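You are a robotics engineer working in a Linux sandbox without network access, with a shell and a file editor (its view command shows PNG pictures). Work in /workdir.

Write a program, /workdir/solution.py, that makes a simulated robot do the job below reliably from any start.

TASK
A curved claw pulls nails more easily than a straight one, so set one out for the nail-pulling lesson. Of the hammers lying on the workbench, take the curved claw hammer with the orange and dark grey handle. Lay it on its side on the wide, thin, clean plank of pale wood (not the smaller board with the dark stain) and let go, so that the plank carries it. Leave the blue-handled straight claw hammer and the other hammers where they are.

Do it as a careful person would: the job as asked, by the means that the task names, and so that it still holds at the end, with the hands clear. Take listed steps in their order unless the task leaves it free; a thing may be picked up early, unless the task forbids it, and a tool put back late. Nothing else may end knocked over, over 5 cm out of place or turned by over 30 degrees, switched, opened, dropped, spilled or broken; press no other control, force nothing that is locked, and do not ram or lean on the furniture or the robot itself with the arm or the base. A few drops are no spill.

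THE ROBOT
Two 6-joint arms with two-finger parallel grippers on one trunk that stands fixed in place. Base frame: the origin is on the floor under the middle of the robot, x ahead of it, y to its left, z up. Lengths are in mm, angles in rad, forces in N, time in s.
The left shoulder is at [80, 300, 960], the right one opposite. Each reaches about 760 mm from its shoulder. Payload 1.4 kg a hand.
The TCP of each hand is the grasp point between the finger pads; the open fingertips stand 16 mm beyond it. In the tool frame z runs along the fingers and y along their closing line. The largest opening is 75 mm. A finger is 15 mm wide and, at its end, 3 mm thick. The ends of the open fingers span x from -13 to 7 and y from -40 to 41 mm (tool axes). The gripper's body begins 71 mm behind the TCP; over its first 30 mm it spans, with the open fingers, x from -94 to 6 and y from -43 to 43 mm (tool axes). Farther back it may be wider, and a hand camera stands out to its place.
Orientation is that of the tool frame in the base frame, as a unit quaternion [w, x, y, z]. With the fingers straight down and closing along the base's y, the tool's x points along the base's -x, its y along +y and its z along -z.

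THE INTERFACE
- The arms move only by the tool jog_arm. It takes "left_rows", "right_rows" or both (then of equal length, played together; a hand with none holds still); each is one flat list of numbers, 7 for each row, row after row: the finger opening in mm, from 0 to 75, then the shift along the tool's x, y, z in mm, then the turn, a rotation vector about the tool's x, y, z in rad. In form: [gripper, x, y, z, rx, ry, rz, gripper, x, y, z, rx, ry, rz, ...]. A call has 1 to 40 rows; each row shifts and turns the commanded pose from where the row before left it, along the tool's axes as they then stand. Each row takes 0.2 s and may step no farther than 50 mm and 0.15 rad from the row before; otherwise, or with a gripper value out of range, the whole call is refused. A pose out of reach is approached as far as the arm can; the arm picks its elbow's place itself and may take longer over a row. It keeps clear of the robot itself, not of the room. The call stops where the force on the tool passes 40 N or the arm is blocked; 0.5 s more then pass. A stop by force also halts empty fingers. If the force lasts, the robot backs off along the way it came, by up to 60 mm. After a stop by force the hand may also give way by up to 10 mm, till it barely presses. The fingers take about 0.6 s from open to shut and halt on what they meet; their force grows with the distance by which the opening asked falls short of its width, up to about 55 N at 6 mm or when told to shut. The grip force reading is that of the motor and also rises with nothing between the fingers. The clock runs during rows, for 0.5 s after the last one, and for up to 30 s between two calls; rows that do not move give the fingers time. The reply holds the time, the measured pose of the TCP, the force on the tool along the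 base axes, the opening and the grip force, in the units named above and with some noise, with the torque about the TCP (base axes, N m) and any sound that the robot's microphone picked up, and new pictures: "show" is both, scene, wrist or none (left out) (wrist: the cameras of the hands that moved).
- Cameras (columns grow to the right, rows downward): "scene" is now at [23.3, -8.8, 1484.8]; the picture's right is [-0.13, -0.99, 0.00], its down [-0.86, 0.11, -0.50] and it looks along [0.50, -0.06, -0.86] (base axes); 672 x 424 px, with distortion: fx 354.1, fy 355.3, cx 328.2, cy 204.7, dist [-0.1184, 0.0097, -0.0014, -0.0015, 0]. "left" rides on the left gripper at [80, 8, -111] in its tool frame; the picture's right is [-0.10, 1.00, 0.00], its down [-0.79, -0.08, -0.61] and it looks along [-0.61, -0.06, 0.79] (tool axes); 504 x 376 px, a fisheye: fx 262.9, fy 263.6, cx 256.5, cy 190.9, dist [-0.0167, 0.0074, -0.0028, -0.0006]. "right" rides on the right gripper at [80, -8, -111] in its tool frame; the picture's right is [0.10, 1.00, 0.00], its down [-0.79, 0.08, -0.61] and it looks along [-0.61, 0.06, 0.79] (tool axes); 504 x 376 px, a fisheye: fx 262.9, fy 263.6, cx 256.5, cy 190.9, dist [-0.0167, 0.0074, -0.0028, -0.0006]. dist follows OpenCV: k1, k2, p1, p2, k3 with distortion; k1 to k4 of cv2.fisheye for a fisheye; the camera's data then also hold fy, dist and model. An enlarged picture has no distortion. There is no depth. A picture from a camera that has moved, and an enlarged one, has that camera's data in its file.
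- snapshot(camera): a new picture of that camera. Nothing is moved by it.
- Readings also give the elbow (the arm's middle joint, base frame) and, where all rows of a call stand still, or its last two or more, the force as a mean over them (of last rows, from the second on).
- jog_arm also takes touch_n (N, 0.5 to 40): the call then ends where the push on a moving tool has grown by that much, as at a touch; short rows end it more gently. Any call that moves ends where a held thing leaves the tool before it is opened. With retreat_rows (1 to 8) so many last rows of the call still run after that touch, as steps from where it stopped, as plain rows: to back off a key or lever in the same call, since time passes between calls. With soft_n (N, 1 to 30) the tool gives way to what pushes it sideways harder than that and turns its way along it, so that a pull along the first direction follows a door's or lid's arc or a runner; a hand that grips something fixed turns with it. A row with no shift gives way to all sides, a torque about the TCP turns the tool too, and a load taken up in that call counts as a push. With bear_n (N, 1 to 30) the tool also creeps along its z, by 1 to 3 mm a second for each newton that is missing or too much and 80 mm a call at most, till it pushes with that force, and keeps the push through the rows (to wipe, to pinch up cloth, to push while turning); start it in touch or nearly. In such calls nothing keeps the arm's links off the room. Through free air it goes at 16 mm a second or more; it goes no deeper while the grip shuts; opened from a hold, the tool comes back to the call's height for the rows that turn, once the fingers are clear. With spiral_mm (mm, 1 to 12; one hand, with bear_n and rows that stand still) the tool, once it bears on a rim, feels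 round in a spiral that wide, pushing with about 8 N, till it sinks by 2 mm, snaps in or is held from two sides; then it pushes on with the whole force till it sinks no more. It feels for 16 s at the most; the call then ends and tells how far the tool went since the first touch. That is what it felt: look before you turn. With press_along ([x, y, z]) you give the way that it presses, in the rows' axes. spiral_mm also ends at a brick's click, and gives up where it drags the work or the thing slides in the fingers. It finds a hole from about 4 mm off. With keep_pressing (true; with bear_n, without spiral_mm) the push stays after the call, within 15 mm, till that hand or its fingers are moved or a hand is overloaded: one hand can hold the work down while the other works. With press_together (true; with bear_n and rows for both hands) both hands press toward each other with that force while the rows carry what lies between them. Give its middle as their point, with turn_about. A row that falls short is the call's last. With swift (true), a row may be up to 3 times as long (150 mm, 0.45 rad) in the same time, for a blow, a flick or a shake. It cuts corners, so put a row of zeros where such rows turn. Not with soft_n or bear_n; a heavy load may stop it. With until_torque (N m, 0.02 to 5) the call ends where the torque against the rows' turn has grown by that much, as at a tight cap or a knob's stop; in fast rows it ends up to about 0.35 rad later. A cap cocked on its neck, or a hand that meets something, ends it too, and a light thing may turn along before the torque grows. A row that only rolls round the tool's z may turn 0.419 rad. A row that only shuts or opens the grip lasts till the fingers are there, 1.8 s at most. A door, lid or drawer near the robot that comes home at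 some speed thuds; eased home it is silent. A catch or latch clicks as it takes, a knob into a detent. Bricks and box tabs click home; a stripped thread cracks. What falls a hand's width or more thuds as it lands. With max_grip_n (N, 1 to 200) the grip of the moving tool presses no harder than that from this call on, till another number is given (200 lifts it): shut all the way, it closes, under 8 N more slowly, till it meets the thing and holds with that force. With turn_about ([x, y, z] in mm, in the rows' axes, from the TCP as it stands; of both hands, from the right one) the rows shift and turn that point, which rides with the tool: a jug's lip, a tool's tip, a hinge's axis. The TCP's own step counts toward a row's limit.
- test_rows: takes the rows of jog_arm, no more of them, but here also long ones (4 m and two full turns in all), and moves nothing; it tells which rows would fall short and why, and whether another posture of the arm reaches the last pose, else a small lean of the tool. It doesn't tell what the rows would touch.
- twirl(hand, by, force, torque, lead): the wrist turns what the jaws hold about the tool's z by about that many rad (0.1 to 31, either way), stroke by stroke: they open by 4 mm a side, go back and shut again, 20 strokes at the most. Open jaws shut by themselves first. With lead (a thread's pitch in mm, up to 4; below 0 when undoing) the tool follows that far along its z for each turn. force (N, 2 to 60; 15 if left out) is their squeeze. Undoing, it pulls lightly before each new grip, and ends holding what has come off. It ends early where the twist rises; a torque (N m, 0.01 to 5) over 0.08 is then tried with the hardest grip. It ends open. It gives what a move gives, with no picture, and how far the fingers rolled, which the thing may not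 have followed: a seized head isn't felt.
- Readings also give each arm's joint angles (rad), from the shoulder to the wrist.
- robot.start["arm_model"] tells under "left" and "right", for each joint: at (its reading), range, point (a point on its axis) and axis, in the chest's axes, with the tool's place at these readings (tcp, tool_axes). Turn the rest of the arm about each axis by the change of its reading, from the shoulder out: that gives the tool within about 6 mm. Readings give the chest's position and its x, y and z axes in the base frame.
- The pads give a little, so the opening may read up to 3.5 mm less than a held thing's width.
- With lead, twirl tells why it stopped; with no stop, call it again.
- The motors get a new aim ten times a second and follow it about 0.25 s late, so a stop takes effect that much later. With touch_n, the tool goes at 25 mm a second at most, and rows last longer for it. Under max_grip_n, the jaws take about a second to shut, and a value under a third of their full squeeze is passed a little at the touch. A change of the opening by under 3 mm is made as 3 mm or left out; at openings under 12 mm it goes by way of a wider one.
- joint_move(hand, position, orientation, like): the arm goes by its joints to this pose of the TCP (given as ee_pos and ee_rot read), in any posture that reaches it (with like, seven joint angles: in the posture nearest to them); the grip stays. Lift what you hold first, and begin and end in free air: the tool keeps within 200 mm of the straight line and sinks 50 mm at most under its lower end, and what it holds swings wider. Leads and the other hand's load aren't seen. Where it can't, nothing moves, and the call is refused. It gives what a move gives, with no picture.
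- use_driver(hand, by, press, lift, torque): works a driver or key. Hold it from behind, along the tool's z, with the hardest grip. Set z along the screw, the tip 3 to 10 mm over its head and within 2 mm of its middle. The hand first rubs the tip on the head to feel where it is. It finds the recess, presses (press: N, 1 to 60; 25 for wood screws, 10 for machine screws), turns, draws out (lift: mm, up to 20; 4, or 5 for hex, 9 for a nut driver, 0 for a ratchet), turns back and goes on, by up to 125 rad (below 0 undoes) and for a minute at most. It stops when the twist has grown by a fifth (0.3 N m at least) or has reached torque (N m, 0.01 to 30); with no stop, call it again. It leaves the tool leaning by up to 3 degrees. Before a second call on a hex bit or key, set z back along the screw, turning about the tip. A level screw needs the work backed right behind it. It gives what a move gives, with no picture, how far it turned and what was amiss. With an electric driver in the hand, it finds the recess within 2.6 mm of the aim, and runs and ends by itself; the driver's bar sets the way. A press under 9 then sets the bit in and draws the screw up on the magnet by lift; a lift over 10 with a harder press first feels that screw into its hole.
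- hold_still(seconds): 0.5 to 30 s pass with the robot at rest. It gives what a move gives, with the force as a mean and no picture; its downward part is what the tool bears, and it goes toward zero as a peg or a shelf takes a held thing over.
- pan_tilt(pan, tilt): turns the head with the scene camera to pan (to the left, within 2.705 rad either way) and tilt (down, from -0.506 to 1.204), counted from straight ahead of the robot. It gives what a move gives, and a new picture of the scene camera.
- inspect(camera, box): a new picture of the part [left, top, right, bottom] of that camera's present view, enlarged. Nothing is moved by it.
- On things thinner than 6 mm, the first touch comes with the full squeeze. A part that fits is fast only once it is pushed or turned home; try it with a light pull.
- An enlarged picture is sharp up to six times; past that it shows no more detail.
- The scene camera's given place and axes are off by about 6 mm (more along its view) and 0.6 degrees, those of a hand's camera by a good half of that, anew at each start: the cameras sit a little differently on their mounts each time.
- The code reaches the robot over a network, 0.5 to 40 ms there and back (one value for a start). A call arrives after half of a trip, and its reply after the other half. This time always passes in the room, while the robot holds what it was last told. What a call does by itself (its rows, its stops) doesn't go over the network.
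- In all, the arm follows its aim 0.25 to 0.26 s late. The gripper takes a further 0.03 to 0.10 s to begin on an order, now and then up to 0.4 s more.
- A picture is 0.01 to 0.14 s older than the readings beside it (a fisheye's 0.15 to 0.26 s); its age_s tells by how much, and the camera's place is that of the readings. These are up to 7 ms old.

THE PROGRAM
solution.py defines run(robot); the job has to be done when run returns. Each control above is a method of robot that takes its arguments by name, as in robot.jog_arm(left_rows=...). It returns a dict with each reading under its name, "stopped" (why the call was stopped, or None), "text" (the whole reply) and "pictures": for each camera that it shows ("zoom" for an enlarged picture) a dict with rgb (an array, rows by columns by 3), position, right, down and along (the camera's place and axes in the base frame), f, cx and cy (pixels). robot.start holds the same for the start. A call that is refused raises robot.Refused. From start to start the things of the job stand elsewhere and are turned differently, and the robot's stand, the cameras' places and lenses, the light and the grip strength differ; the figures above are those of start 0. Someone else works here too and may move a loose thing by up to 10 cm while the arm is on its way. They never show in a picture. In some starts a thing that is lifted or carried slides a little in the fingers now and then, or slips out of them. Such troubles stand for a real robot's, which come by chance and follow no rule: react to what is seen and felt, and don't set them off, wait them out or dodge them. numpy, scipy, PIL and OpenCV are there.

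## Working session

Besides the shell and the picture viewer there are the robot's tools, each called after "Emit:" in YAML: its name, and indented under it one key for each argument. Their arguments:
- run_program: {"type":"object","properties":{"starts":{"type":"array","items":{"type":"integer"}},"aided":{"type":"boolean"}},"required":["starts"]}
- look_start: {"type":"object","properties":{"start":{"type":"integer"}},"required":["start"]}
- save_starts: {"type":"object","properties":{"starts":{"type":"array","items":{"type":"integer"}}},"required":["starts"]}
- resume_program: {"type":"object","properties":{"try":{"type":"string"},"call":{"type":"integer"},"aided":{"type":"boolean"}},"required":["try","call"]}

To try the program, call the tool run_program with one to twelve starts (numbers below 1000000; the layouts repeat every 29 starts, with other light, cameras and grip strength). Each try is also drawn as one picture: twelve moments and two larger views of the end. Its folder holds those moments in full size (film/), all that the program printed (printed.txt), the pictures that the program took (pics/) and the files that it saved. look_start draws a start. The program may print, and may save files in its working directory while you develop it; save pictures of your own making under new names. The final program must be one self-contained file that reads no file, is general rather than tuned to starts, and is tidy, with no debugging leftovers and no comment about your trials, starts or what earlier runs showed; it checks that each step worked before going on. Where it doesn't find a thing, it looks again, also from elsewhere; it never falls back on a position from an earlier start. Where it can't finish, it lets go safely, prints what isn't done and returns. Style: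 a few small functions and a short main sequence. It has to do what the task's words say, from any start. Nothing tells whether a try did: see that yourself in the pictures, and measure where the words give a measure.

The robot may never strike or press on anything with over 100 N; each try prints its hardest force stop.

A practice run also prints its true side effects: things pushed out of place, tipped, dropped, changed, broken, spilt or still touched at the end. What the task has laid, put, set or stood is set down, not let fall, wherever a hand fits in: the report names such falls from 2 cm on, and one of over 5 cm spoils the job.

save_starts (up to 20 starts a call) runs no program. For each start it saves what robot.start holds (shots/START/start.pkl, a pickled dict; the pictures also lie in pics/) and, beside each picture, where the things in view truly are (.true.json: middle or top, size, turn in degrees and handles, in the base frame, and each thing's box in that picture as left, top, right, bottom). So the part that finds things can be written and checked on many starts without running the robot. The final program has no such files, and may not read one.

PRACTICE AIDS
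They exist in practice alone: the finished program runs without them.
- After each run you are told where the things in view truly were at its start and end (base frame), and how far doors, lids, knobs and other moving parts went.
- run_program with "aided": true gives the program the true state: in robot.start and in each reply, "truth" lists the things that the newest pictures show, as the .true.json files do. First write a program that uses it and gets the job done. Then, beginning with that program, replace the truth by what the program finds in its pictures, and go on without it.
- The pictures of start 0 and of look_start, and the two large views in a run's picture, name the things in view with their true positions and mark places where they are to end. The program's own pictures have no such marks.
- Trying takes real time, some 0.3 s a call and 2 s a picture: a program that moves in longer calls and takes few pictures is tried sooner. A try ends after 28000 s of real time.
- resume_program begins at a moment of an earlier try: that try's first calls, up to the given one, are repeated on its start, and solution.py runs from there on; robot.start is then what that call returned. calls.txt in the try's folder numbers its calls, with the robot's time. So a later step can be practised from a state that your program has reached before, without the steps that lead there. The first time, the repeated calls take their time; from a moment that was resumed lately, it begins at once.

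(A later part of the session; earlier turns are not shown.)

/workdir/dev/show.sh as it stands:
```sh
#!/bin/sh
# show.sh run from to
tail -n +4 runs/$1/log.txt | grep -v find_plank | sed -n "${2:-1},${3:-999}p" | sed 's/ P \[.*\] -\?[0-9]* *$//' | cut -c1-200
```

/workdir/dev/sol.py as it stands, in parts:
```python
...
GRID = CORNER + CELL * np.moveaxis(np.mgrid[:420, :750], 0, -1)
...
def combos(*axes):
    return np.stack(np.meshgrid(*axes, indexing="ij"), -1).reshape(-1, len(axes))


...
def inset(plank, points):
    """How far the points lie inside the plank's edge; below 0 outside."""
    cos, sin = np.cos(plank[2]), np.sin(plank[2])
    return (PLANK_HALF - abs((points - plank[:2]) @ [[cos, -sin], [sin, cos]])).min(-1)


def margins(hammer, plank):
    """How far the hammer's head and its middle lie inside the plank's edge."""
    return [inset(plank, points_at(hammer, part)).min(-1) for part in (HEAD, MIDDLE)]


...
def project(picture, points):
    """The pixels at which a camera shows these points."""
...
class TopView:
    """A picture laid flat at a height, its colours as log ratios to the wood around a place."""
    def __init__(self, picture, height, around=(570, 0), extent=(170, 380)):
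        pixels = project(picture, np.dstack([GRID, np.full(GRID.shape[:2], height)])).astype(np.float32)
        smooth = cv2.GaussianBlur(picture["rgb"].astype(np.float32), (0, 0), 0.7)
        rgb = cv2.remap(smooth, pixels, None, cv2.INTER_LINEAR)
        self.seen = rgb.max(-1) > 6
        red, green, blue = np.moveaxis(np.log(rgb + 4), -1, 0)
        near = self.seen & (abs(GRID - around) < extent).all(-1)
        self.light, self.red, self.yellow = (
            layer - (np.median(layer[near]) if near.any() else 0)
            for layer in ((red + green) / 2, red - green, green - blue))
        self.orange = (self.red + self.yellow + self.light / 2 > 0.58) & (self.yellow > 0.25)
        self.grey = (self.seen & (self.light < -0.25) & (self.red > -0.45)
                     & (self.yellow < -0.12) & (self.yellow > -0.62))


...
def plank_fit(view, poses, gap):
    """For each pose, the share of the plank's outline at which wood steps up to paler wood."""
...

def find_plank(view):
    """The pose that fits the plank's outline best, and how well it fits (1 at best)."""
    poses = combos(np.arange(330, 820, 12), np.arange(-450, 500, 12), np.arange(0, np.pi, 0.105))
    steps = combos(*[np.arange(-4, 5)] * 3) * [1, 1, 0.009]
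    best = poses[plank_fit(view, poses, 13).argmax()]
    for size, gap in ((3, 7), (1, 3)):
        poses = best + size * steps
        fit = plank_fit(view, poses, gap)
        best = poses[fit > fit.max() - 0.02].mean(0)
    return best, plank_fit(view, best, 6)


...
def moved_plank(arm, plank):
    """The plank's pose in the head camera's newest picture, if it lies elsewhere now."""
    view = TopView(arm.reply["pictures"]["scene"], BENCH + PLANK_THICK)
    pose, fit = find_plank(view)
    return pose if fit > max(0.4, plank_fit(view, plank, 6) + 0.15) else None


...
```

Emit:
run_program:
  starts: [1,10,0,6,7,12,13,15,20,22,23,25]
  aided: true

```text
start 1: the program ran to its end; ended at 118 s after 47 calls; force stops 0; side effects: none; picture: runs/012_start1/film.png
truly, at the start (base frame, mm): orange curved claw hammer middle [667.0, -131.0, 894.0], turned -90.0 degrees; thin plank middle [636.0, 190.0, 886.0], turned -101.0 degrees; blue straight claw hammer middle [656.0, -334.0, 895.0], turned -90.0 degrees; gripping tool drawer middle [629.0, 440.0, 746.0], slid to 0.0 (shut 0.0, open 360.0); measuring tool drawer middle [629.0, -60.0, 746.0], slid to 0.0 (shut 0.0, open 360.0); tack tray middle [710.0, 450.0, 891.0], turned -90.0 degrees; finishing tool drawer middle [629.0, -560.0, 746.0], slid to 0.0 (shut 0.0, open 360.0)
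truly, at the end (base frame, mm): orange curved claw hammer middle [648.0, 152.0, 905.0], turned -165.0 degrees; thin plank middle [636.0, 190.0, 886.0], turned -101.0 degrees; blue straight claw hammer middle [656.0, -334.0, 895.0], turned -90.0 degrees; oil dish middle [545.0, -765.0, 894.0], turned -90.0 degrees
truly, parts that move: gripping tool drawer slides from 0 (shut) to 360 (open) mm: 0 at the start, 0 to 0 on the way, 0 at the end; measuring tool drawer slides from 0 (shut) to 360 (open) mm: 0 at the start, 0 to 0 on the way, 0 at the end; finishing tool drawer slides from 0 (shut) to 360 (open) mm: 0 at the start, 0 to 0 on the way, 0 at the end; bench scale tare button slides from 0 (shut) to 2 (open) mm: -0 at the start, -0 to -0 on the way, -0 at the end
Done: the hammer lies on the plank.

start 10: the program ran to its end; ended at 106 s after 44 calls; force stops 0; side effects: none; picture: runs/012_start10/film.png
truly, at the start (base frame, mm): orange curved claw hammer middle [617.0, -131.0, 894.0], turned -90.0 degrees; thin plank middle [456.0, 170.0, 886.0], turned -13.0 degrees; blue straight claw hammer middle [606.0, -334.0, 895.0], turned -90.0 degrees; gripping tool drawer middle [579.0, 440.0, 746.0], slid to 0.0 (shut 0.0, open 360.0); tack tray middle [660.0, 450.0, 891.0], turned -90.0 degrees; measuring tool drawer middle [579.0, -60.0, 746.0], slid to 0.0 (shut 0.0, open 360.0); bench scale tare button middle [594.0, 625.0, 899.0], slid to -0.0 (shut 0.0, open 2.0); finishing tool drawer middle [579.0, -560.0, 746.0], slid to 0.0 (shut 0.0, open 360.0)
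truly, at the end (base frame, mm): orange curved claw hammer middle [490.0, 144.0, 905.0], turned -103.0 degrees; thin plank middle [456.0, 170.0, 886.0], turned -13.0 degrees; blue straight claw hammer middle [606.0, -334.0, 895.0], turned -90.0 degrees; oil dish middle [495.0, -765.0, 894.0], turned -90.0 degrees; bench scale tare button middle [594.0, 625.0, 899.0], slid to -0.0 (shut 0.0, open 2.0); gripping tool drawer middle [579.0, 440.0, 746.0], slid to 0.0 (shut 0.0, open 360.0); finishing tool drawer middle [579.0, -560.0, 746.0], slid to 0.0 (shut 0.0, open 360.0); tack tray middle [660.0, 450.0, 891.0], turned -90.0 degrees
truly, parts that move: gripping tool drawer slides from 0 (shut) to 360 (open) mm: 0 at the start, 0 to 0 on the way, 0 at the end; measuring tool drawer slides from 0 (shut) to 360 (open) mm: 0 at the start, 0 to 0 on the way, 0 at the end; bench scale tare button slides from 0 (shut) to 2 (open) mm: -0 at the start, -0 to -0 on the way, -0 at the end; finishing tool drawer slides from 0 (shut) to 360 (open) mm: 0 at the start, 0 to 0 on the way, 0 at the end
Done: the hammer lies on the plank.

start 0: the program ran to its end; ended at 114 s after 47 calls; force stops 0; side effects: none; picture: runs/012_start0/film.png
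truly, at the start (base frame, mm): orange curved claw hammer middle [667.0, -181.0, 894.0], turned -90.0 degrees; thin plank middle [654.0, 64.0, 886.0], turned 146.0 degrees; blue straight claw hammer middle [656.0, -384.0, 895.0], turned -90.0 degrees; gripping tool drawer middle [629.0, 390.0, 746.0], slid to 0.0 (shut 0.0, open 360.0); measuring tool drawer middle [629.0, -110.0, 746.0], slid to 0.0 (shut 0.0, open 360.0); tack tray middle [710.0, 400.0, 891.0], turned -90.0 degrees; bench scale tare button middle [644.0, 575.0, 899.0], slid to -0.0 (shut 0.0, open 2.0)
truly, at the end (base frame, mm): orange curved claw hammer middle [681.0, 27.0, 905.0], turned -129.0 degrees; thin plank middle [654.0, 64.0, 886.0], turned 146.0 degrees; blue straight claw hammer middle [656.0, -384.0, 895.0], turned -90.0 degrees; bench scale tare button middle [644.0, 575.0, 899.0], slid to -0.0 (shut 0.0, open 2.0)
truly, parts that move: gripping tool drawer slides from 0 (shut) to 360 (open) mm: 0 at the start, 0 to 0 on the way, 0 at the end; measuring tool drawer slides from 0 (shut) to 360 (open) mm: 0 at the start, 0 to 0 on the way, 0 at the end; bench scale tare button slides from 0 (shut) to 2 (open) mm: -0 at the start, -0 to -0 on the way, -0 at the end
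Done: the hammer lies on the plank.

start 6: the program ran to its end; ended at 59 s after 24 calls; force stops 0; side effects: none; picture: runs/012_start6/film.png
truly, at the start (base frame, mm): orange curved claw hammer middle [667.0, -231.0, 894.0], turned -90.0 degrees; thin plank middle [518.0, 54.0, 886.0], turned -171.0 degrees; blue straight claw hammer middle [656.0, -434.0, 895.0], turned -90.0 degrees; gripping tool drawer middle [629.0, 340.0, 746.0], slid to 0.0 (shut 0.0, open 360.0); measuring tool drawer middle [629.0, -160.0, 746.0], slid to 0.0 (shut 0.0, open 360.0); bench scale tare button middle [644.0, 525.0, 899.0], slid to -0.0 (shut 0.0, open 2.0); tack tray middle [710.0, 350.0, 891.0], turned -90.0 degrees
truly, at the end (base frame, mm): orange curved claw hammer middle [552.0, 70.0, 905.0], turned -81.0 degrees; thin plank middle [518.0, 54.0, 886.0], turned -171.0 degrees; blue straight claw hammer middle [656.0, -434.0, 895.0], turned -90.0 degrees; bench scale tare button middle [644.0, 525.0, 899.0], slid to -0.0 (shut 0.0, open 2.0)
truly, parts that move: gripping tool drawer slides from 0 (shut) to 360 (open) mm: 0 at the start, 0 to 0 on the way, 0 at the end; measuring tool drawer slides from 0 (shut) to 360 (open) mm: 0 at the start, 0 to 0 on the way, 0 at the end; bench scale tare button slides from 0 (shut) to 2 (open) mm: -0 at the start, -0 to -0 on the way, -0 at the end
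Done: the hammer lies on the plank.

start 7: the program ran to its end; ended at 589 s after 216 calls; force stops 0; side effects: none; picture: runs/012_start7/film.png
truly, at the start (base frame, mm): orange curved claw hammer middle [617.0, -231.0, 894.0], turned -90.0 degrees; thin plank middle [464.0, 104.0, 886.0], turned 48.0 degrees; blue straight claw hammer middle [606.0, -434.0, 895.0], turned -90.0 degrees; gripping tool drawer middle [579.0, 340.0, 746.0], slid to 0.0 (shut 0.0, open 360.0); measuring tool drawer middle [579.0, -160.0, 746.0], slid to 0.0 (shut 0.0, open 360.0); tack tray middle [660.0, 350.0, 891.0], turned -90.0 degrees; bench scale tare button middle [594.0, 525.0, 899.0], slid to -0.0 (shut 0.0, open 2.0)
truly, at the end (base frame, mm): orange curved claw hammer middle [495.0, 129.0, 905.0], turned -42.0 degrees; thin plank middle [464.0, 104.0, 886.0], turned 48.0 degrees; blue straight claw hammer middle [606.0, -434.0, 895.0], turned -90.0 degrees; bench scale tare button middle [594.0, 525.0, 899.0], slid to -0.0 (shut 0.0, open 2.0)
truly, parts that move: gripping tool drawer slides from 0 (shut) to 360 (open) mm: 0 at the start, 0 to 0 on the way, 0 at the end; measuring tool drawer slides from 0 (shut) to 360 (open) mm: 0 at the start, 0 to 0 on the way, 0 at the end; bench scale tare button slides from 0 (shut) to 2 (open) mm: -0 at the start, -0 to -0 on the way, -0 at the end
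The plank has been moved.
The plank has been moved.
The plank has been moved.
The plank has been moved.
The plank has been moved.
The plank has been moved.
The plank has been moved.
The plank has been moved.
The plank has been moved.
The plank has been moved.
The plank has been moved.
The plank has been moved.
The plank has been moved.
The plank has been moved.
The plank has been moved.
The plank has been moved.
The plank has been moved.
The plank has been moved.
The plank has been moved.
The plank has been moved.
The plank has been moved.
The plank has been moved.
The plank has been moved.
The hammer slipped out of the fingers.
The plank has been moved.
The plank has been moved.
The plank has been moved.
The plank has been moved.
The plank has been moved.
The plank has been moved.
Done: the hammer lies on the plank.

start 12: the program ran to its end; ended at 64 s after 26 calls; force stops 0; side effects: none; picture: runs/012_start12/film.png
truly, at the start (base frame, mm): orange curved claw hammer middle [617.0, -131.0, 894.0], turned -90.0 degrees; thin plank middle [490.0, 115.0, 886.0], turned 6.0 degrees; blue straight claw hammer middle [606.0, -334.0, 895.0], turned -90.0 degrees; gripping tool drawer middle [579.0, 440.0, 746.0], slid to 0.0 (shut 0.0, open 360.0); tack tray middle [660.0, 450.0, 891.0], turned -90.0 degrees; measuring tool drawer middle [579.0, -60.0, 746.0], slid to 0.0 (shut 0.0, open 360.0); finishing tool drawer middle [579.0, -560.0, 746.0], slid to 0.0 (shut 0.0, open 360.0); bench scale tare button middle [594.0, 625.0, 899.0], slid to -0.0 (shut 0.0, open 2.0)
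truly, at the end (base frame, mm): orange curved claw hammer middle [529.0, 108.0, 905.0], turned -84.0 degrees; thin plank middle [490.0, 115.0, 886.0], turned 6.0 degrees; blue straight claw hammer middle [606.0, -334.0, 895.0], turned -90.0 degrees; oil dish middle [495.0, -765.0, 894.0], turned -90.0 degrees; bench scale tare button middle [594.0, 625.0, 899.0], slid to -0.0 (shut 0.0, open 2.0); gripping tool drawer middle [579.0, 440.0, 746.0], slid to 0.0 (shut 0.0, open 360.0); finishing tool drawer middle [579.0, -560.0, 746.0], slid to 0.0 (shut 0.0, open 360.0); tack tray middle [660.0, 450.0, 891.0], turned -90.0 degrees
truly, parts that move: gripping tool drawer slides from 0 (shut) to 360 (open) mm: 0 at the start, 0 to 0 on the way, 0 at the end; measuring tool drawer slides from 0 (shut) to 360 (open) mm: 0 at the start, 0 to 0 on the way, 0 at the end; finishing tool drawer slides from 0 (shut) to 360 (open) mm: 0 at the start, 0 to 0 on the way, 0 at the end; bench scale tare button slides from 0 (shut) to 2 (open) mm: -0 at the start, -0 to -0 on the way, -0 at the end
Done: the hammer lies on the plank.

start 13: the program ran to its end; ended at 59 s after 25 calls; force stops 0; side effects: none; picture: runs/012_start13/film.png
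truly, at the start (base frame, mm): orange curved claw hammer middle [567.0, -181.0, 894.0], turned -90.0 degrees; thin plank middle [467.0, 74.0, 886.0], turned 2.0 degrees; blue straight claw hammer middle [556.0, -384.0, 895.0], turned -90.0 degrees; tack tray middle [610.0, 400.0, 891.0], turned -90.0 degrees; gripping tool drawer middle [529.0, 390.0, 746.0], slid to 0.0 (shut 0.0, open 360.0); bench scale tare button middle [544.0, 575.0, 899.0], slid to -0.0 (shut 0.0, open 2.0); oil dish middle [445.0, -815.0, 894.0], turned -90.0 degrees; finishing tool drawer middle [529.0, -610.0, 746.0], slid to 0.0 (shut 0.0, open 360.0); dowel middle [724.0, 359.0, 889.0], turned 99.0 degrees
truly, at the end (base frame, mm): orange curved claw hammer middle [503.0, 75.0, 905.0], turned -88.0 degrees; thin plank middle [467.0, 74.0, 886.0], turned 2.0 degrees; blue straight claw hammer middle [556.0, -384.0, 895.0], turned -90.0 degrees; bench scale tare button middle [544.0, 575.0, 899.0], slid to -0.0 (shut 0.0, open 2.0); gripping tool drawer middle [529.0, 390.0, 746.0], slid to 0.0 (shut 0.0, open 360.0); tack tray middle [610.0, 400.0, 891.0], turned -90.0 degrees; oil dish middle [445.0, -815.0, 894.0], turned -90.0 degrees; finishing tool drawer middle [529.0, -610.0, 746.0], slid to 0.0 (shut 0.0, open 360.0)
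truly, parts that move: gripping tool drawer slides from 0 (shut) to 360 (open) mm: 0 at the start, 0 to 0 on the way, 0 at the end; bench scale tare button slides from 0 (shut) to 2 (open) mm: -0 at the start, -0 to -0 on the way, -0 at the end; finishing tool drawer slides from 0 (shut) to 360 (open) mm: 0 at the start, 0 to 0 on the way, 0 at the end; measuring tool drawer slides from 0 (shut) to 360 (open) mm: 0 at the start, 0 to 0 on the way, 0 at the end
Done: the hammer lies on the plank.

start 15: the program ran to its end; ended at 110 s after 45 calls; force stops 0; side effects: none; picture: runs/012_start15/film.png
truly, at the start (base frame, mm): orange curved claw hammer middle [617.0, -181.0, 894.0], turned -90.0 degrees; thin plank middle [532.0, 59.0, 886.0], turned 154.0 degrees; blue straight claw hammer middle [606.0, -384.0, 895.0], turned -90.0 degrees; gripping tool drawer middle [579.0, 390.0, 746.0], slid to 0.0 (shut 0.0, open 360.0); measuring tool drawer middle [579.0, -110.0, 746.0], slid to 0.0 (shut 0.0, open 360.0); tack tray middle [660.0, 400.0, 891.0], turned -90.0 degrees; bench scale tare button middle [594.0, 575.0, 899.0], slid to -0.0 (shut 0.0, open 2.0); finishing tool drawer middle [579.0, -610.0, 746.0], slid to 0.0 (shut 0.0, open 360.0)
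truly, at the end (base frame, mm): orange curved claw hammer middle [563.0, 28.0, 905.0], turned -118.0 degrees; thin plank middle [532.0, 59.0, 886.0], turned 153.0 degrees; blue straight claw hammer middle [606.0, -384.0, 895.0], turned -90.0 degrees; bench scale tare button middle [594.0, 575.0, 899.0], slid to -0.0 (shut 0.0, open 2.0); gripping tool drawer middle [579.0, 390.0, 746.0], slid to 0.0 (shut 0.0, open 360.0); oil dish middle [495.0, -815.0, 894.0], turned -90.0 degrees
truly, parts that move: gripping tool drawer slides from 0 (shut) to 360 (open) mm: 0 at the start, 0 to 0 on the way, 0 at the end; measuring tool drawer slides from 0 (shut) to 360 (open) mm: 0 at the start, 0 to 0 on the way, 0 at the end; bench scale tare button slides from 0 (shut) to 2 (open) mm: -0 at the start, -0 to -0 on the way, -0 at the end; finishing tool drawer slides from 0 (shut) to 360 (open) mm: 0 at the start, 0 to 0 on the way, 0 at the end
Done: the hammer lies on the plank.

start 20: the program ran to its end; ended at 61 s after 24 calls; force stops 0; side effects: none; picture: runs/012_start20/film.png
truly, at the start (base frame, mm): orange curved claw hammer middle [667.0, -181.0, 894.0], turned -90.0 degrees; thin plank middle [503.0, 79.0, 886.0], turned -22.0 degrees; blue straight claw hammer middle [656.0, -384.0, 895.0], turned -90.0 degrees; gripping tool drawer middle [629.0, 390.0, 746.0], slid to 0.0 (shut 0.0, open 360.0); measuring tool drawer middle [629.0, -110.0, 746.0], slid to 0.0 (shut 0.0, open 360.0); tack tray middle [710.0, 400.0, 891.0], turned -90.0 degrees; bench scale tare button middle [644.0, 575.0, 899.0], slid to -0.0 (shut 0.0, open 2.0)
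truly, at the end (base frame, mm): orange curved claw hammer middle [547.0, 70.0, 905.0], turned -102.0 degrees; thin plank middle [503.0, 79.0, 886.0], turned -22.0 degrees; blue straight claw hammer middle [656.0, -384.0, 895.0], turned -90.0 degrees; bench scale tare button middle [644.0, 575.0, 899.0], slid to -0.0 (shut 0.0, open 2.0)
truly, parts that move: gripping tool drawer slides from 0 (shut) to 360 (open) mm: 0 at the start, 0 to 0 on the way, 0 at the end; measuring tool drawer slides from 0 (shut) to 360 (open) mm: 0 at the start, 0 to 0 on the way, 0 at the end; bench scale tare button slides from 0 (shut) to 2 (open) mm: -0 at the start, -0 to -0 on the way, -0 at the end
Done: the hammer lies on the plank.

start 22: the program ran to its end; ended at 109 s after 43 calls; force stops 0; side effects: none; picture: runs/012_start22/film.png
truly, at the start (base frame, mm): orange curved claw hammer middle [617.0, -181.0, 894.0], turned -90.0 degrees; thin plank middle [539.0, 133.0, 886.0], turned -71.0 degrees; blue straight claw hammer middle [606.0, -384.0, 895.0], turned -90.0 degrees; gripping tool drawer middle [579.0, 390.0, 746.0], slid to 0.0 (shut 0.0, open 360.0); measuring tool drawer middle [579.0, -110.0, 746.0], slid to 0.0 (shut 0.0, open 360.0); tack tray middle [660.0, 400.0, 891.0], turned -90.0 degrees; bench scale tare button middle [594.0, 575.0, 899.0], slid to -0.0 (shut 0.0, open 2.0); finishing tool drawer middle [579.0, -610.0, 746.0], slid to 0.0 (shut 0.0, open 360.0)
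truly, at the end (base frame, mm): orange curved claw hammer middle [535.0, 90.0, 905.0], turned -162.0 degrees; thin plank middle [539.0, 133.0, 886.0], turned -71.0 degrees; blue straight claw hammer middle [606.0, -384.0, 895.0], turned -90.0 degrees; bench scale tare button middle [594.0, 575.0, 899.0], slid to -0.0 (shut 0.0, open 2.0); oil dish middle [495.0, -815.0, 894.0], turned -90.0 degrees; gripping tool drawer middle [579.0, 390.0, 746.0], slid to 0.0 (shut 0.0, open 360.0)
truly, parts that move: gripping tool drawer slides from 0 (shut) to 360 (open) mm: 0 at the start, 0 to 0 on the way, 0 at the end; measuring tool drawer slides from 0 (shut) to 360 (open) mm: 0 at the start, 0 to 0 on the way, 0 at the end; bench scale tare button slides from 0 (shut) to 2 (open) mm: -0 at the start, -0 to -0 on the way, -0 at the end; finishing tool drawer slides from 0 (shut) to 360 (open) mm: 0 at the start, 0 to 0 on the way, 0 at the end
Done: the hammer lies on the plank.

start 23: the program ran to its end; ended at 65 s after 26 calls; force stops 0; side effects: none; picture: runs/012_start23/film.png
truly, at the start (base frame, mm): orange curved claw hammer middle [567.0, -231.0, 894.0], turned -90.0 degrees; thin plank middle [460.0, 62.0, 886.0], turned -85.0 degrees; blue straight claw hammer middle [556.0, -434.0, 895.0], turned -90.0 degrees; tack tray middle [610.0, 350.0, 891.0], turned -90.0 degrees; bench scale tare button middle [544.0, 525.0, 899.0], slid to -0.0 (shut 0.0, open 2.0); gripping tool drawer middle [529.0, 340.0, 746.0], slid to 0.0 (shut 0.0, open 360.0); dowel middle [724.0, 309.0, 889.0], turned 99.0 degrees; dowel middle [724.0, 363.0, 889.0], turned 89.0 degrees; bench scale middle [630.0, 580.0, 889.0], turned -90.0 degrees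; dowel tray middle [730.0, 350.0, 891.0], turned -90.0 degrees
truly, at the end (base frame, mm): orange curved claw hammer middle [447.0, 105.0, 905.0], turned 4.0 degrees; thin plank middle [460.0, 62.0, 886.0], turned -85.0 degrees; blue straight claw hammer middle [556.0, -434.0, 895.0], turned -90.0 degrees; bench scale tare button middle [544.0, 525.0, 899.0], slid to -0.0 (shut 0.0, open 2.0); gripping tool drawer middle [529.0, 340.0, 746.0], slid to 0.0 (shut 0.0, open 360.0); tack tray middle [610.0, 350.0, 891.0], turned -90.0 degrees; bench scale middle [630.0, 580.0, 889.0], turned -90.0 degrees; finishing tool drawer middle [529.0, -660.0, 746.0], slid to 0.0 (shut 0.0, open 360.0)
truly, parts that move: bench scale tare button slides from 0 (shut) to 2 (open) mm: -0 at the start, -0 to -0 on the way, -0 at the end; gripping tool drawer slides from 0 (shut) to 360 (open) mm: 0 at the start, 0 to 0 on the way, 0 at the end; finishing tool drawer slides from 0 (shut) to 360 (open) mm: 0 at the start, 0 to 0 on the way, 0 at the end; measuring tool drawer slides from 0 (shut) to 360 (open) mm: 0 at the start, 0 to 0 on the way, 0 at the end
Done: the hammer lies on the plank.

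start 25: the program ran to its end; ended at 113 s after 47 calls; force stops 0; side effects: none; picture: runs/012_start25/film.png
truly, at the start (base frame, mm): orange curved claw hammer middle [617.0, -181.0, 894.0], turned -90.0 degrees; thin plank middle [565.0, 61.0, 886.0], turned -38.0 degrees; blue straight claw hammer middle [606.0, -384.0, 895.0], turned -90.0 degrees; gripping tool drawer middle [579.0, 390.0, 746.0], slid to 0.0 (shut 0.0, open 360.0); measuring tool drawer middle [579.0, -110.0, 746.0], slid to 0.0 (shut 0.0, open 360.0); tack tray middle [660.0, 400.0, 891.0], turned -90.0 degrees; bench scale tare button middle [594.0, 575.0, 899.0], slid to -0.0 (shut 0.0, open 2.0); finishing tool drawer middle [579.0, -610.0, 746.0], slid to 0.0 (shut 0.0, open 360.0)
truly, at the end (base frame, mm): orange curved claw hammer middle [600.0, 43.0, 905.0], turned -128.0 degrees; thin plank middle [565.0, 61.0, 886.0], turned -38.0 degrees; blue straight claw hammer middle [606.0, -384.0, 895.0], turned -90.0 degrees; bench scale tare button middle [594.0, 575.0, 899.0], slid to -0.0 (shut 0.0, open 2.0)
truly, parts that move: gripping tool drawer slides from 0 (shut) to 360 (open) mm: 0 at the start, 0 to 0 on the way, 0 at the end; measuring tool drawer slides from 0 (shut) to 360 (open) mm: 0 at the start, 0 to 0 on the way, 0 at the end; bench scale tare button slides from 0 (shut) to 2 (open) mm: -0 at the start, -0 to -0 on the way, -0 at the end; finishing tool drawer slides from 0 (shut) to 360 (open) mm: 0 at the start, 0 to 0 on the way, 0 at the end
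Done: the hammer lies on the plank.
```

```bash
cd /workdir; ls runs/011_start1; cat > dev/ev.py <<'E'
import sys,pickle,glob,re; sys.path.insert(0,'dev')
from sol import *
np.set_printoptions(precision=0, suppress=True, linewidth=200)
for d in sorted(glob.glob(f'runs/{sys.argv[1]}_start*'),key=lambda s:int(s.split('start')[1])):
    L=pickle.load(open(d+'/log.pkl','rb')); txt=open(d+'/log.txt').read()
    t={x['name'][:4]:x for x in L[-1][3].get('truth',[])}
    o=d[5:]
    if 'oran' in t and 'thin' in t:
        h=t['oran']; y=np.radians(h['yaw']+90); H=np.array([*(np.array(h['centre'][:2])-86.5*np.array([np.cos(y),np.sin(y)])),y])
        P=np.array(t['thin']['centre'][:2]+[np.radians(t['thin']['yaw'])])
        o+=f" true {np.array(margins(H,P))} z{h['centre'][2]:.0f} t{h['tilt']}"
    last=lambda k:re.findall(k+r'.*margins (.*)',txt)[-1]
    o+=f" | seen {last('survey')} | plan {last('plan')} |"
    prev=None
    for n,w,l,r in L:
        if n!='scene':
            g=r[n+'_grip_width']
            if prev is not None and prev>60 and g<40: o+=f' {n[0]}{g}'
            prev=g
    zs=[(x['centre'][2],x['tilt']) for n,w,l,r in L for x in r.get('truth',[]) if x['name'][:4]=='oran']
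    if zs: o+=f" zmax {max(z for z,_ in zs):.0f} tilt {min(z for _,z in zs)}..{max(z for _,z in zs)}"
    o+=f" {L[-1][3]['clock']:.0f}s"+(' SHORT' if 'out of reach' in txt else '')+(' STOP' if 'stopped' in txt else '')+(' LOOKFAIL' if 'line_up False' in txt else '')
    print(o)
E
python3 dev/ev.py 012
```

```text
calls.txt
film
film.png
log.pkl
log.txt
pics
printed.txt
solution.py
012_start0 true [17. 74.] z905 t89 | seen [21.3 73.7] gap 17 | plan [21.3 73.7] gap 17 | r27.0 l27.0 zmax 942 tilt 88..91 114s
012_start1 true [-11.  71.] z905 t89 | seen [-14.4  76.3] gap 55 | plan [-14.4  76.3] gap 55 | r27.1 l26.9 zmax 956 tilt 88..96 118s
012_start6 true [15. 80.] z905 t89 | seen [17.9 78.1] gap 133 | plan [17.9 78.1] gap 133 | r27.4 zmax 935 tilt 89..90 59s
012_start7 true [18. 84.] z905 t89 | seen [19.6 85.3] gap 24 | plan [19.6 85.3] gap 24 | r27.5 r27.2 r27.5 r27.5 r27.5 r27.2 r27.2 r27.5 zmax 941 tilt 85..92 589s STOP
012_start10 true [12. 72.] z905 t89 | seen [11.4 71.7] gap 131 | plan [11.4 71.7] gap 131 | r27.7 l26.7 zmax 933 tilt 88..91 106s
012_start12 true [17. 79.] z905 t89 | seen [16.2 79.8] gap 103 | plan [16.2 79.8] gap 103 | r27.4 zmax 934 tilt 89..91 64s
012_start13 true [15. 90.] z905 t89 | seen [15.2 89.5] gap 71 | plan [15.2 89.5] gap 71 | r27.4 zmax 933 tilt 89..90 59s
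012_start15 true [18. 76.] z905 t89 | seen [16.3 75.8] gap 77 | plan [16.3 75.8] gap 77 | r27.0 l26.5 zmax 935 tilt 89..91 110s
012_start20 true [16. 82.] z905 t89 | seen [15.6 81. ] gap 123 | plan [15.6 81. ] gap 123 | r27.0 zmax 943 tilt 89..91 61s
012_start22 true [14. 72.] z905 t89 | seen [12.  69.7] gap 103 | plan [12.  69.7] gap 103 | r27.0 l27.5 zmax 948 tilt 87..92 109s
012_start23 true [19. 81.] z905 t89 | seen [17.6 77. ] gap 121 | plan [17.6 77. ] gap 121 | r27.8 zmax 936 tilt 89..90 65s
012_start25 true [17. 83.] z905 t89 | seen [17.9 84.3] gap 53 | plan [17.9 84.3] gap 53 | r27.1 l27.1 zmax 932 tilt 88..92 113s
```

```bash
cd /workdir; sed -i "s/last('plan')/last('plan ')/" dev/ev.py; grep -E "find_plank|plan |survey|stopped" runs/012_start7/log.txt | head -24 | cut -c1-170; cat > dev/t4.py <<'E'
import sys,pickle,glob; sys.path.insert(0,'dev')
from sol import *
np.set_printoptions(precision=2, suppress=True, linewidth=200)
ims=[]
for d in sorted(glob.glob('runs/01[012]_start*')):
    L=pickle.load(open(d+'/log.pkl','rb')); b=None; k=0
    for n,w,l,r in L:
        if n=='scene': pl=find_plank(TopView(r['pictures']['scene'],892))[0]
        elif 'scene' in r['pictures'] and k<2:
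            k+=1; pic=r['pictures']['scene']; v=TopView(pic,892); p,f=find_plank(v); f0=plank_fit(v,pl,6)
            if f0<0.9:
                print(d,r['clock'],f'old {f0:.2f} best {f:.2f} dist {np.linalg.norm((p-pl)[:2]):.0f}')
                if f0<0.55 and len(ims)<9:
                    px=project(pic,np.dstack([GRID,np.full(GRID.shape[:2],892)])).astype(np.float32)
                    im=cv2.remap(pic['rgb'],px,None,1)[...,::-1].copy(); im[abs(inset(p,GRID))<1]=(0,0,255); im[abs(inset(pl,GRID))<1]=(255,0,0)
                    ims.append(im[::-1,::-1][60:400,130:-170])
while len(ims)%3: ims.append(ims[-1]*0)
cv2.imwrite('dev/m.jpg',np.vstack([np.hstack(ims[k:k+3]) for k in range(0,len(ims),3)]))
E
python3 dev/t4.py
```

```text
    find_plank [459.8 103.2  48.4] fit 1.00
    survey hammer [ 529.8 -228.9    1.3] plank [459.8 103.2  48.4] margins [-208.8 -245.7] gap 22
    plan right 24 [433.7  66.2  48.4] margins [20. 85.] gap 26
    plan right 24 [433.7  66.2  48.4] margins [20. 85.] gap 26
    find_plank [ 546.5 -149.8   50.8] fit 0.47
    plan right 24 [ 518.1 -184.6   50.8] margins [20. 90.] gap 95
    find_plank [459.4 103.2  48.5] fit 1.00
    plan right 24 [437.   62.9  48.5] margins [20. 80.] gap 27
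    find_plank [ 553.1 -150.8   50.9] fit 0.45
    plan right 24 [ 517.  -179.4   50.9] margins [20. 80.] gap 98
    find_plank [459.5 102.8  48.4] fit 1.00
    find_plank [459.6 103.1  48.3] fit 1.00
    survey hammer [ 505.1 -188.    51.5] plank [459.6 103.1  48.3] margins [-198.6 -132.9] gap 84
    plan right 24 [425.9  72.8  48.3] margins [20. 85.] gap 23
    plan right 24 [425.9  72.8  48.3] margins [20. 85.] gap 23
    find_plank [ 546.7 -140.    49.3] fit 0.47
    plan right 24 [ 521.1 -177.4   49.3] margins [20. 85.] gap 91
    find_plank [459.4 102.9  48.4] fit 1.00
    plan right 24 [425.7  72.6  48.4] margins [20. 85.] gap 23
    find_plank [ 546.  -140.6   48.7] fit 0.47
    plan right 24 [ 512.5 -171.1   48.7] margins [20. 85.] gap 97
    find_plank [459.4 103.   48.4] fit 1.00
    find_plank [459.6 103.1  48.3] fit 1.00
    survey hammer [ 507.7 -180.1   49.2] plank [459.6 103.1  48.3] margins [-194.6 -132.9] gap 90
runs/010_start1 82.4 old 0.57 best 0.55 dist 2
runs/010_start11 79.3 old 0.62 best 0.61 dist 2
runs/010_start2 78.5 old 0.74 best 0.74 dist 0
runs/010_start26 76.3 old 0.36 best 0.36 dist 149
runs/010_start3 37.1 old 0.52 best 0.48 dist 1
runs/010_start4 114.6 old 0.75 best 0.80 dist 2
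runs/010_start8 36.7 old 0.68 best 0.67 dist 1
runs/010_start9 82.3 old 0.61 best 0.62 dist 1
runs/011_start1 83.1 old 0.39 best 0.39 dist 2
runs/011_start10 109.1 old 0.67 best 0.66 dist 1
runs/011_start11 79.4 old 0.49 best 0.48 dist 2
runs/011_start2 81.5 old 0.71 best 0.71 dist 0
runs/011_start26 84.8 old 0.57 best 0.57 dist 1
runs/011_start4 85.6 old 0.59 best 0.60 dist 2
runs/012_start0 91.4 old 0.52 best 0.54 dist 1
runs/012_start1 95.6 old 0.63 best 0.63 dist 1
runs/012_start10 85.8 old 0.67 best 0.68 dist 1
runs/012_start12 40.8 old 0.50 best 0.50 dist 1
runs/012_start13 36.9 old 0.47 best 0.39 dist 196
runs/012_start15 87.1 old 0.59 best 0.60 dist 1
runs/012_start20 38.9 old 0.50 best 0.48 dist 0
runs/012_start22 87.3 old 0.62 best 0.63 dist 1
runs/012_start23 41.2 old 0.57 best 0.57 dist 1
runs/012_start25 91.5 old 0.69 best 0.72 dist 1
runs/012_start6 37.6 old 0.56 best 0.59 dist 3
runs/012_start7 41.8 old -0.01 best 0.47 dist 267
```

View /workdir/dev/m.jpg

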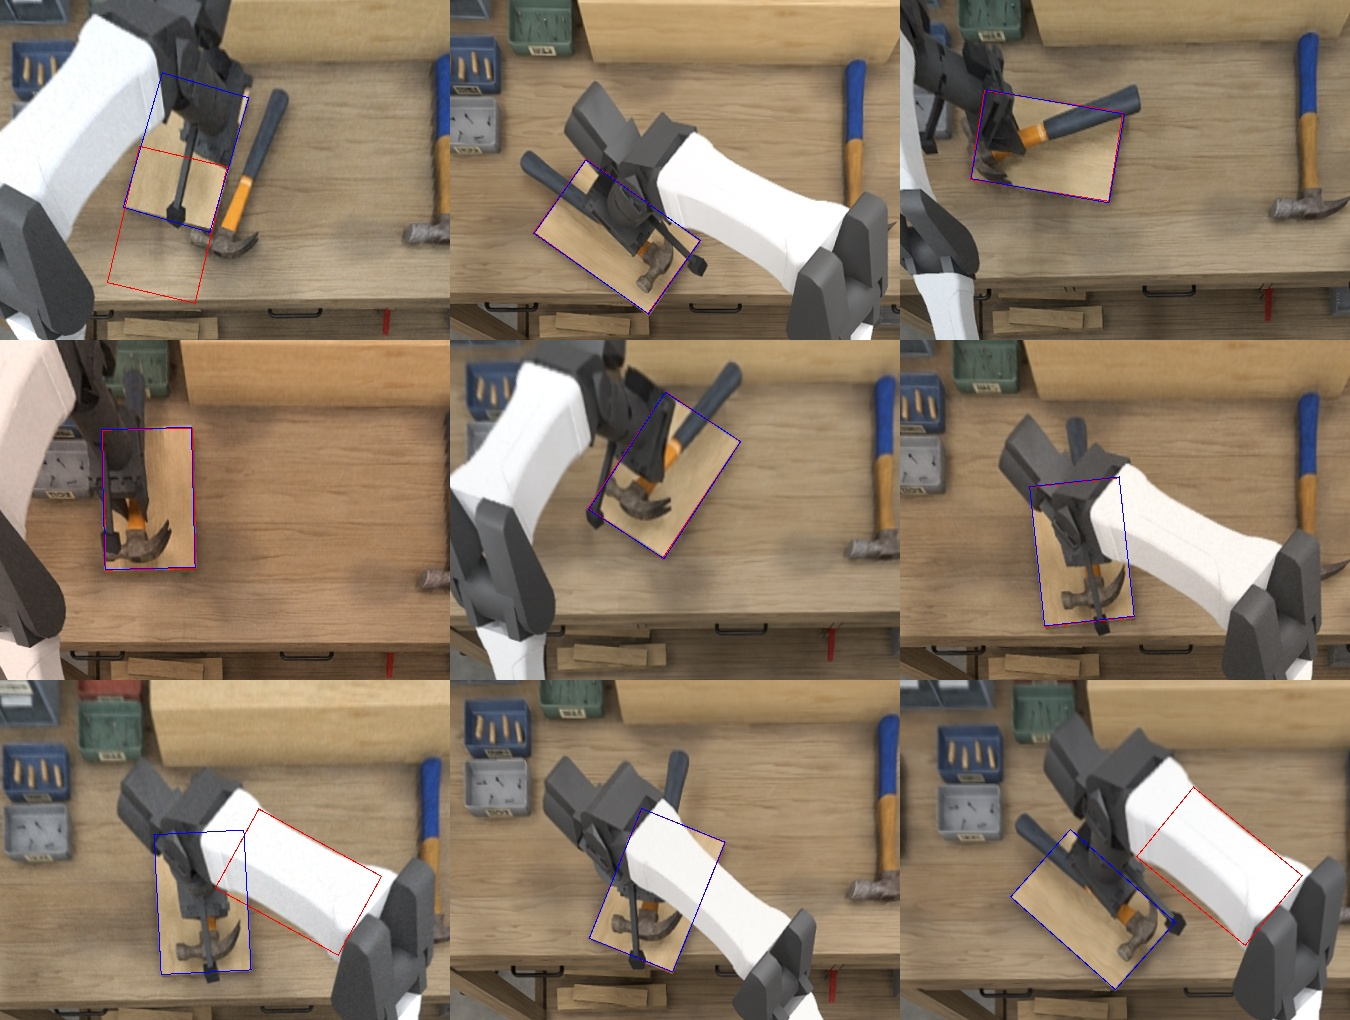

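```bash
cd /workdir; cp dev/sol.py dev/sol_v4.py; python3 - <<'E'
s=open('dev/sol.py').read()
def rep(a,b):
    global s
    assert s.count(a)==1,(s.count(a),a)
    s=s.replace(a,b)
rep('''        near = self.seen & (abs(GRID - around) < extent).all(-1)
        self.light, self.red, self.yellow = (
            layer - (np.median(layer[near]) if near.any() else 0)
            for layer in ((red + green) / 2, red - green, green - blue))
''','''        near = (abs(GRID - around) < extent).all(-1)
        wood = near & (abs(red - blue - np.percentile((red - blue)[near], 75, method="lower")) < 0.17)
        self.light, self.red, self.yellow = (layer - np.median(layer[wood])
                                             for layer in ((red + green) / 2, red - green, green - blue))
''')
rep('''def find_plank(view):
    """The pose that fits the plank's outline best, and how well it fits (1 at best)."""
    poses = combos(np.arange(330, 820, 12), np.arange(-450, 500, 12), np.arange(0, np.pi, 0.105))
''','''def find_plank(view, around=(570, 20), extent=(250, 480)):
    """The pose around a place that fits the plank's outline best, and how well (1 at best)."""
    poses = combos(*(np.arange(middle - half, middle + half, 12) for middle, half in zip(around, extent)),
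                   np.arange(0, np.pi, 0.105))
''')
rep('''    pose, fit = find_plank(view)
    return pose''','''    pose, fit = find_plank(view, plank[:2], (120, 120))
    return pose''')
open('dev/sol.py','w').write(s)
E
sed -i 's/p,f=find_plank(v);/p,f=find_plank(v,pl[:2],(120,120));/' dev/t4.py; python3 dev/t4.py; python3 dev/tsee.py 0 80 | tail -8; python3 -c "import numpy; print(numpy.__version__)"
```

```text
runs/010_start1 82.4 old 0.53 best 0.52 dist 1
runs/010_start11 79.3 old 0.62 best 0.61 dist 2
runs/010_start2 78.5 old 0.74 best 0.70 dist 0
runs/010_start26 76.3 old 0.41 best 0.42 dist 6
runs/010_start3 37.1 old 0.54 best 0.52 dist 1
runs/010_start4 114.6 old 0.75 best 0.80 dist 2
runs/010_start8 36.7 old 0.66 best 0.66 dist 1
runs/010_start9 82.3 old 0.59 best 0.62 dist 1
runs/011_start1 83.1 old 0.39 best 0.40 dist 2
runs/011_start10 109.1 old 0.68 best 0.68 dist 1
runs/011_start11 79.4 old 0.45 best 0.47 dist 2
runs/011_start2 81.5 old 0.67 best 0.69 dist 1
runs/011_start26 84.8 old 0.56 best 0.59 dist 2
runs/011_start4 85.6 old 0.60 best 0.57 dist 1
runs/012_start0 91.4 old 0.52 best 0.54 dist 3
runs/012_start1 95.6 old 0.61 best 0.60 dist 1
runs/012_start10 85.8 old 0.68 best 0.68 dist 1
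runs/012_start12 40.8 old 0.48 best 0.50 dist 2
runs/012_start13 36.9 old 0.52 best 0.52 dist 0
runs/012_start15 87.1 old 0.59 best 0.59 dist 1
runs/012_start20 38.9 old 0.52 best 0.51 dist 1
runs/012_start22 87.3 old 0.60 best 0.61 dist 1
runs/012_start23 41.2 old 0.57 best 0.58 dist 1
runs/012_start25 91.5 old 0.72 best 0.69 dist 1
runs/012_start6 37.6 old 0.56 best 0.58 dist 3
runs/012_start7 41.8 old 0.52 best 0.54 dist 1
1 True plank [-10.2   3.1   1.2] 1.0 hammer [-0.7  4.   1.5] 0.9 [0.1, 0.1, 960.0]
20 True plank [-7.  -3.   0.1] 0.99 hammer [3.5 0.5 1.3] 1.1 [-0.0, -0.1, 959.9]
47 True plank [10.   6.8  0.1] 1.0 hammer [19.5  0.7  0.4] 1.3 [-0.1, -0.0, 960.0]
mean [ 0.73  0.08  0.05  2.82  1.35  0.67 -2.09 -1.26  0.99] 
std [7.59 6.61 0.49 7.64 6.91 0.55 3.03 3.37 0.02] 
max [15.52 18.15  1.23 19.54 17.57  1.95 10.46  8.51  1.  ]
2.3.5
```

```bash
cd /workdir; grep -B6 -A8 "stopped" runs/012_start7/log.txt | cut -c1-260; echo; dev/show.sh 012_start1 32 62
```

```text
    plan right 24 [429.4  69.2  48.4] margins [20. 90.] gap 23
424.8 r to [ 489.4 -187.7  943.9] [47.8 24.   0. ] L7 err [ 4.2  2.  -2.1] [ 0.1  0.1 -0.1] Fz -4.4 w 26.9   H [ 492.4 -186.3] z920 yaw 50 tilt 87 foot 895 P [464.0, 104.0] 48 
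429.8 r to [428.8  51.6 943.9] [45.4 24.   0. ] L7 err [5.6 0.8 6.4] [ 1.  -0.4  0.1] Fz -8.6 w 26.6   H [434.   45.7] z925 yaw 47 tilt 89 foot 904 P [464.0, 104.0] 48 
    find_plank [ 560.9 -147.8   46.6] fit 0.49
    plan right 24 [ 530.  -180.5   46.6] margins [20. 90.] gap 73
432.3 r to [411.8  34.6 943.9] [45.4 24.   0. ] L7 err [ 5.3  2.8 -4.4] [0.1 0.4 0.1] Fz -7.4 w 26.6   H [417.   29.7] z913 yaw 47 tilt 89 foot 890 P [464.0, 104.0] 48 
436.6 r to [ 526.2 -192.7  943.9] [43.7 24.   0. ] L7 err [-4.4 34.7 18. ] [ 0.9 -3.7  0.1] Fz 0.4 w 0.0 stopped in row 17 (right hand): the held thing left the tool; the commanded pose is now the measured one  H [ 506.8 -146.2] z894 yaw 45 tilt 90 foot 878 P 
437.9 r to [ 521.8 -158.   961.9] [43.7 27.3 -1.9] L0 err [0.8 0.6 0.7] [ 0.1 -0.2  0.1] Fz 1.4 w 65.9   
439.5 r to [ 499.8 -165.   961. ] [43.7 27.3 -1.9] L0 err [ 1.   0.8 -3.9] [-0.1  0.6  0.1] Fz 1.5 w 65.9   
445.4 r to [ 225. -480. 1010.] [-34.4  11.5   0. ] L0 err [ 0.6  1.4 -1.8] [-0.2 -0.   0.2] Fz -2.0 w 65.9   
446.4 look  H [ 506.8 -146.2] z894 yaw 45 tilt 90 foot 878 P [464.0, 104.0] 48
    find_plank [459.6 102.9  48.4] fit 1.00
    survey hammer [ 501.2 -143.6   45.9] plank [459.6 102.9  48.4] margins [-163.7 -108.5] gap 103
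    plan right 24 [422.2  75.9  48.4] margins [20. 80.] gap 23
455.0 r to [ 478.6 -151.6  949. ] [45.9 24.   0. ] L0 err [ 0.4 -4.6  4.9] [ 0.  -0.4 -0.7] Fz -3.2 w 65.9   H [ 506.8 -146.2] z894 yaw 45 tilt 90 foot 878 P [464.0, 104.0] 48 

    line_up True [ 11.1 -16.4  -2.1] level 880.0
 69.8 l to [509.2 -72.7 930. ] [-11.3  41.    0. ] L0 err [0.7 3.1 7.9] [-0.4 -0.7  0.6] Fz -1.4 w 66.0   H [506.1 -62.5] z894 yaw -11 tilt 90 foot 878
    line_up True [  9.1 -16.6  -1.4] level 880.0
 71.2 l to [513.4 -77.9 919. ] [-10.5  41.    0. ] L0 err [-0.3  4.8  6.4] [-0.1 -0.2  0.2] Fz -1.6 w 66.0   
 73.7 l to [513.4 -77.9 873. ] [-10.5  41.    0. ] L0 err [ 1.4  4.1 34.7] [-0.2 -2.1  0.7] Fz 10.3 w 66.0   
    line_up True [  1.  -12.4  -1.4] level 890.7
 75.9 l to [505.3 -73.8 919.7] [-10.6  41.    0. ] L0 err [-0.2  3.2 -5.1] [0.8 0.1 0.1] Fz -1.6 w 66.0   
 77.3 l to [505.3 -73.8 912.2] [-10.6  41.    0. ] L0 err [-0.5  2.5 -1.4] [ 0.7  0.1 -0.1] Fz 1.3 w 66.0   
 78.6 l to [505.7 -75.5 913.6] [-10.6  41.    0. ] L0 err [-0.7  4.3 -3.8] [0.8 0.3 0.1] Fz -1.9 w 66.0   
 80.0 l to [505.9 -77.3 916. ] [-10.6  41.    0. ] L0 err [0.8 3.3 3.5] [-0.  -0.3  0.1] Fz -1.7 w 66.0   
 81.3 l to [504.9 -77.1 908.7] [-10.6  41.    0. ] L0 err [1.  3.  4.9] [ 0.1 -0.3  0.1] Fz 1.8 w 66.0   
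 82.7 l to [504.9 -77.1 908.7] [-10.6  41.    0. ] L0 err [0.5 1.3 4.5] [-0.3 -0.1 -0.1] Fz 2.0 w 26.9   H [506.1 -61.5] z894 yaw -11 tilt 90 foot 878
 85.0 l to [505.3 -73.8 919.2] [-10.6  41.    0. ] L7 err [ 3.2 -1.8  2.7] [-0.4 -0.7  0. ] Fz -8.5 w 26.9   H [507.1 -62.5] z900 yaw -11 tilt 90 foot 885
    plan left 41 [629.3 238.5 -75. ] margins [ 3.5 58.7] gap 56
 87.0 l to [486.7 -58.6 953.2] [-10.6  41.    0. ] L7 err [ 5.6 -3.5 -4.4] [-0.4 -0.6 -0.1] Fz -6.4 w 26.9   H [492.1 -48.5] z927 yaw -11 tilt 90 foot 911
 95.6 l to [614.4 227.9 953.2] [-76.4  41.    9.7] L7 err [2.6 0.7 6.4] [ 0.4 -0.9  0.7] Fz -9.4 w 26.9   H [610.6 236.6] z956 yaw -75 tilt 95 foot 918
 97.7 l to [620.4 227.4 939.2] [-76.4  41.    9.7] L7 err [2.5 0.6 5.8] [ 0.3 -0.6  0.7] Fz -6.5 w 26.9   H [616.6 236.6] z940 yaw -75 tilt 95 foot 903
 99.0 l to [621.7 226.6 933.4] [-76.4  41.    9.7] L7 err [ 1.3  1.4 -2.8] [0.4 0.4 0.8] Fz -8.0 w 26.9   H [617.6 236.6] z926 yaw -75 tilt 95 foot 891
100.6 l to [618.9 226.3 942. ] [-76.4  41.    9.7] L7 err [5.3 1.8 7.7] [ 0.3 -1.4  0.6] Fz -5.3 w 26.9   H [617.6 236.6] z945 yaw -75 tilt 96 foot 907
102.2 l to [623.2 225.  931.5] [-76.4  41.    9.7] L7 err [4.8 2.2 8.7] [ 0.3 -1.2  0.7] Fz -8.2 w 26.9   H [620.6 236.6] z936 yaw -75 tilt 96 foot 897
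103.7 l to [623.2 225.  917.5] [-76.4  41.    9.7] L7 err [5.6 1.8 8.8] [ 0.2 -1.   0.6] Fz 0.6 w 26.9   H [623.6 236.6] z921 yaw -75 tilt 94 foot 886
106.7 l to [623.2 225.  907.5] [-76.4  41.    9.7] L0 err [ 3.2  1.2 15.3] [-0.5 -1.4  0.6] Fz 2.7 w 26.9   H [623.6 236.6] z920 yaw -75 tilt 94 foot 887
108.0 l to [623.2 225.  907.5] [-76.4  41.    9.7] L0 err [0.5 0.8 7.6] [-0.4 -0.6  0.2] Fz 1.3 w 66.0   
110.2 l to [599.8 228.4 961. ] [-76.4  41.    9.7] L0 err [-1.   0.2 -8. ] [-0.3  1.   0.1] Fz -2.5 w 66.0   
117.4 l to [ 225.  480. 1010.] [34.4 11.5  0. ] L0 err [-0.5  1.6  1.1] [-0.  -0.1 -0.2] Fz -2.9 w 66.0   
118.4 look  H [625.6 235.6] z905 yaw -75 tilt 89 foot 889
    survey hammer [612.3 242.4 -75. ] plank [626.7 193.3  79.9] margins [-14.4  76.3] gap 55
```

```bash
cd /workdir; cat > dev/t5.py <<'E'
import sys,pickle,glob; sys.path.insert(0,'dev')
from sol import *
np.set_printoptions(precision=1, suppress=True, linewidth=200)
for d in sorted(glob.glob(f'runs/{sys.argv[1]}_start*')):
    L=[x for x in pickle.load(open(d+'/log.pkl','rb')) if x[0]!='scene']; o=[]; 
    for i,(n,w,l,r) in enumerate(L):
        if l==0 and r[n+'_grip_width']>60 and (abs(w[2]-873)<.01 or abs(w[2]-885)<.01):
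            c=r[n+'_ee_pos'][2]; seq=[]
            for n2,w2,l2,r2 in L[i+1:]:
                seq.append(r2[n+'_ee_pos'][2]-c)
                if r2[n+'_grip_width']<60: break
            o.append(f'{n[0]} c{c-w[2]-24:+.0f} {np.array(seq)}')
    print(d[9:],' | '.join(o[:3]))
E
python3 dev/t5.py 012
```

```text
start0 r c+0 [18.1 15.8  3.8  1.7  1.5  1.8] | l c-3 [21.3 21.1  3.3  3. ]
start1 r c-6 [20.3 17.6  2.2  2.2  2.2  2. ] | l c+11 [ 6.9  3.1  2.1 11.8  5.9  5.5]
start10 r c-3 [13.9 13.2  2.9  2.8] | l c+12 [20.1  3.4  3.4  3.7  3.7]
start12 r c+2 [5.2 5.6 2.1 2.2 2.2 3.2]
start13 r c-2 [4.1 3.7 2.  3.5 4. ]
start15 r c-2 [8.3 8.  0.8 1.  5.7 5.9] | l c+12 [4.5 2.5 2.7 8.4]
start20 r c+4 [6.1 6.7 3.3 3.3]
start22 r c-4 [10.4  6.4  6. ] | l c+8 [15.5 11.9  3.2  2.7  2.7]
start23 r c+0 [5.1 5.5 1.8 1.8 3.  3.9]
start25 r c+2 [12.3  9.5  4.7  4.4] | l c+1 [9.2 7.1 2.2 1.7 7.  8.5]
start6 r c+2 [6.  2.3 2.6 4.1]
start7 r c+3 [11.2 10.6  1.8  1.8  2.1  2.5] | r c+4 [13.8 10.8  5.5  4.4] | r c+4 [15.  13.9  3.1  1.7]
```

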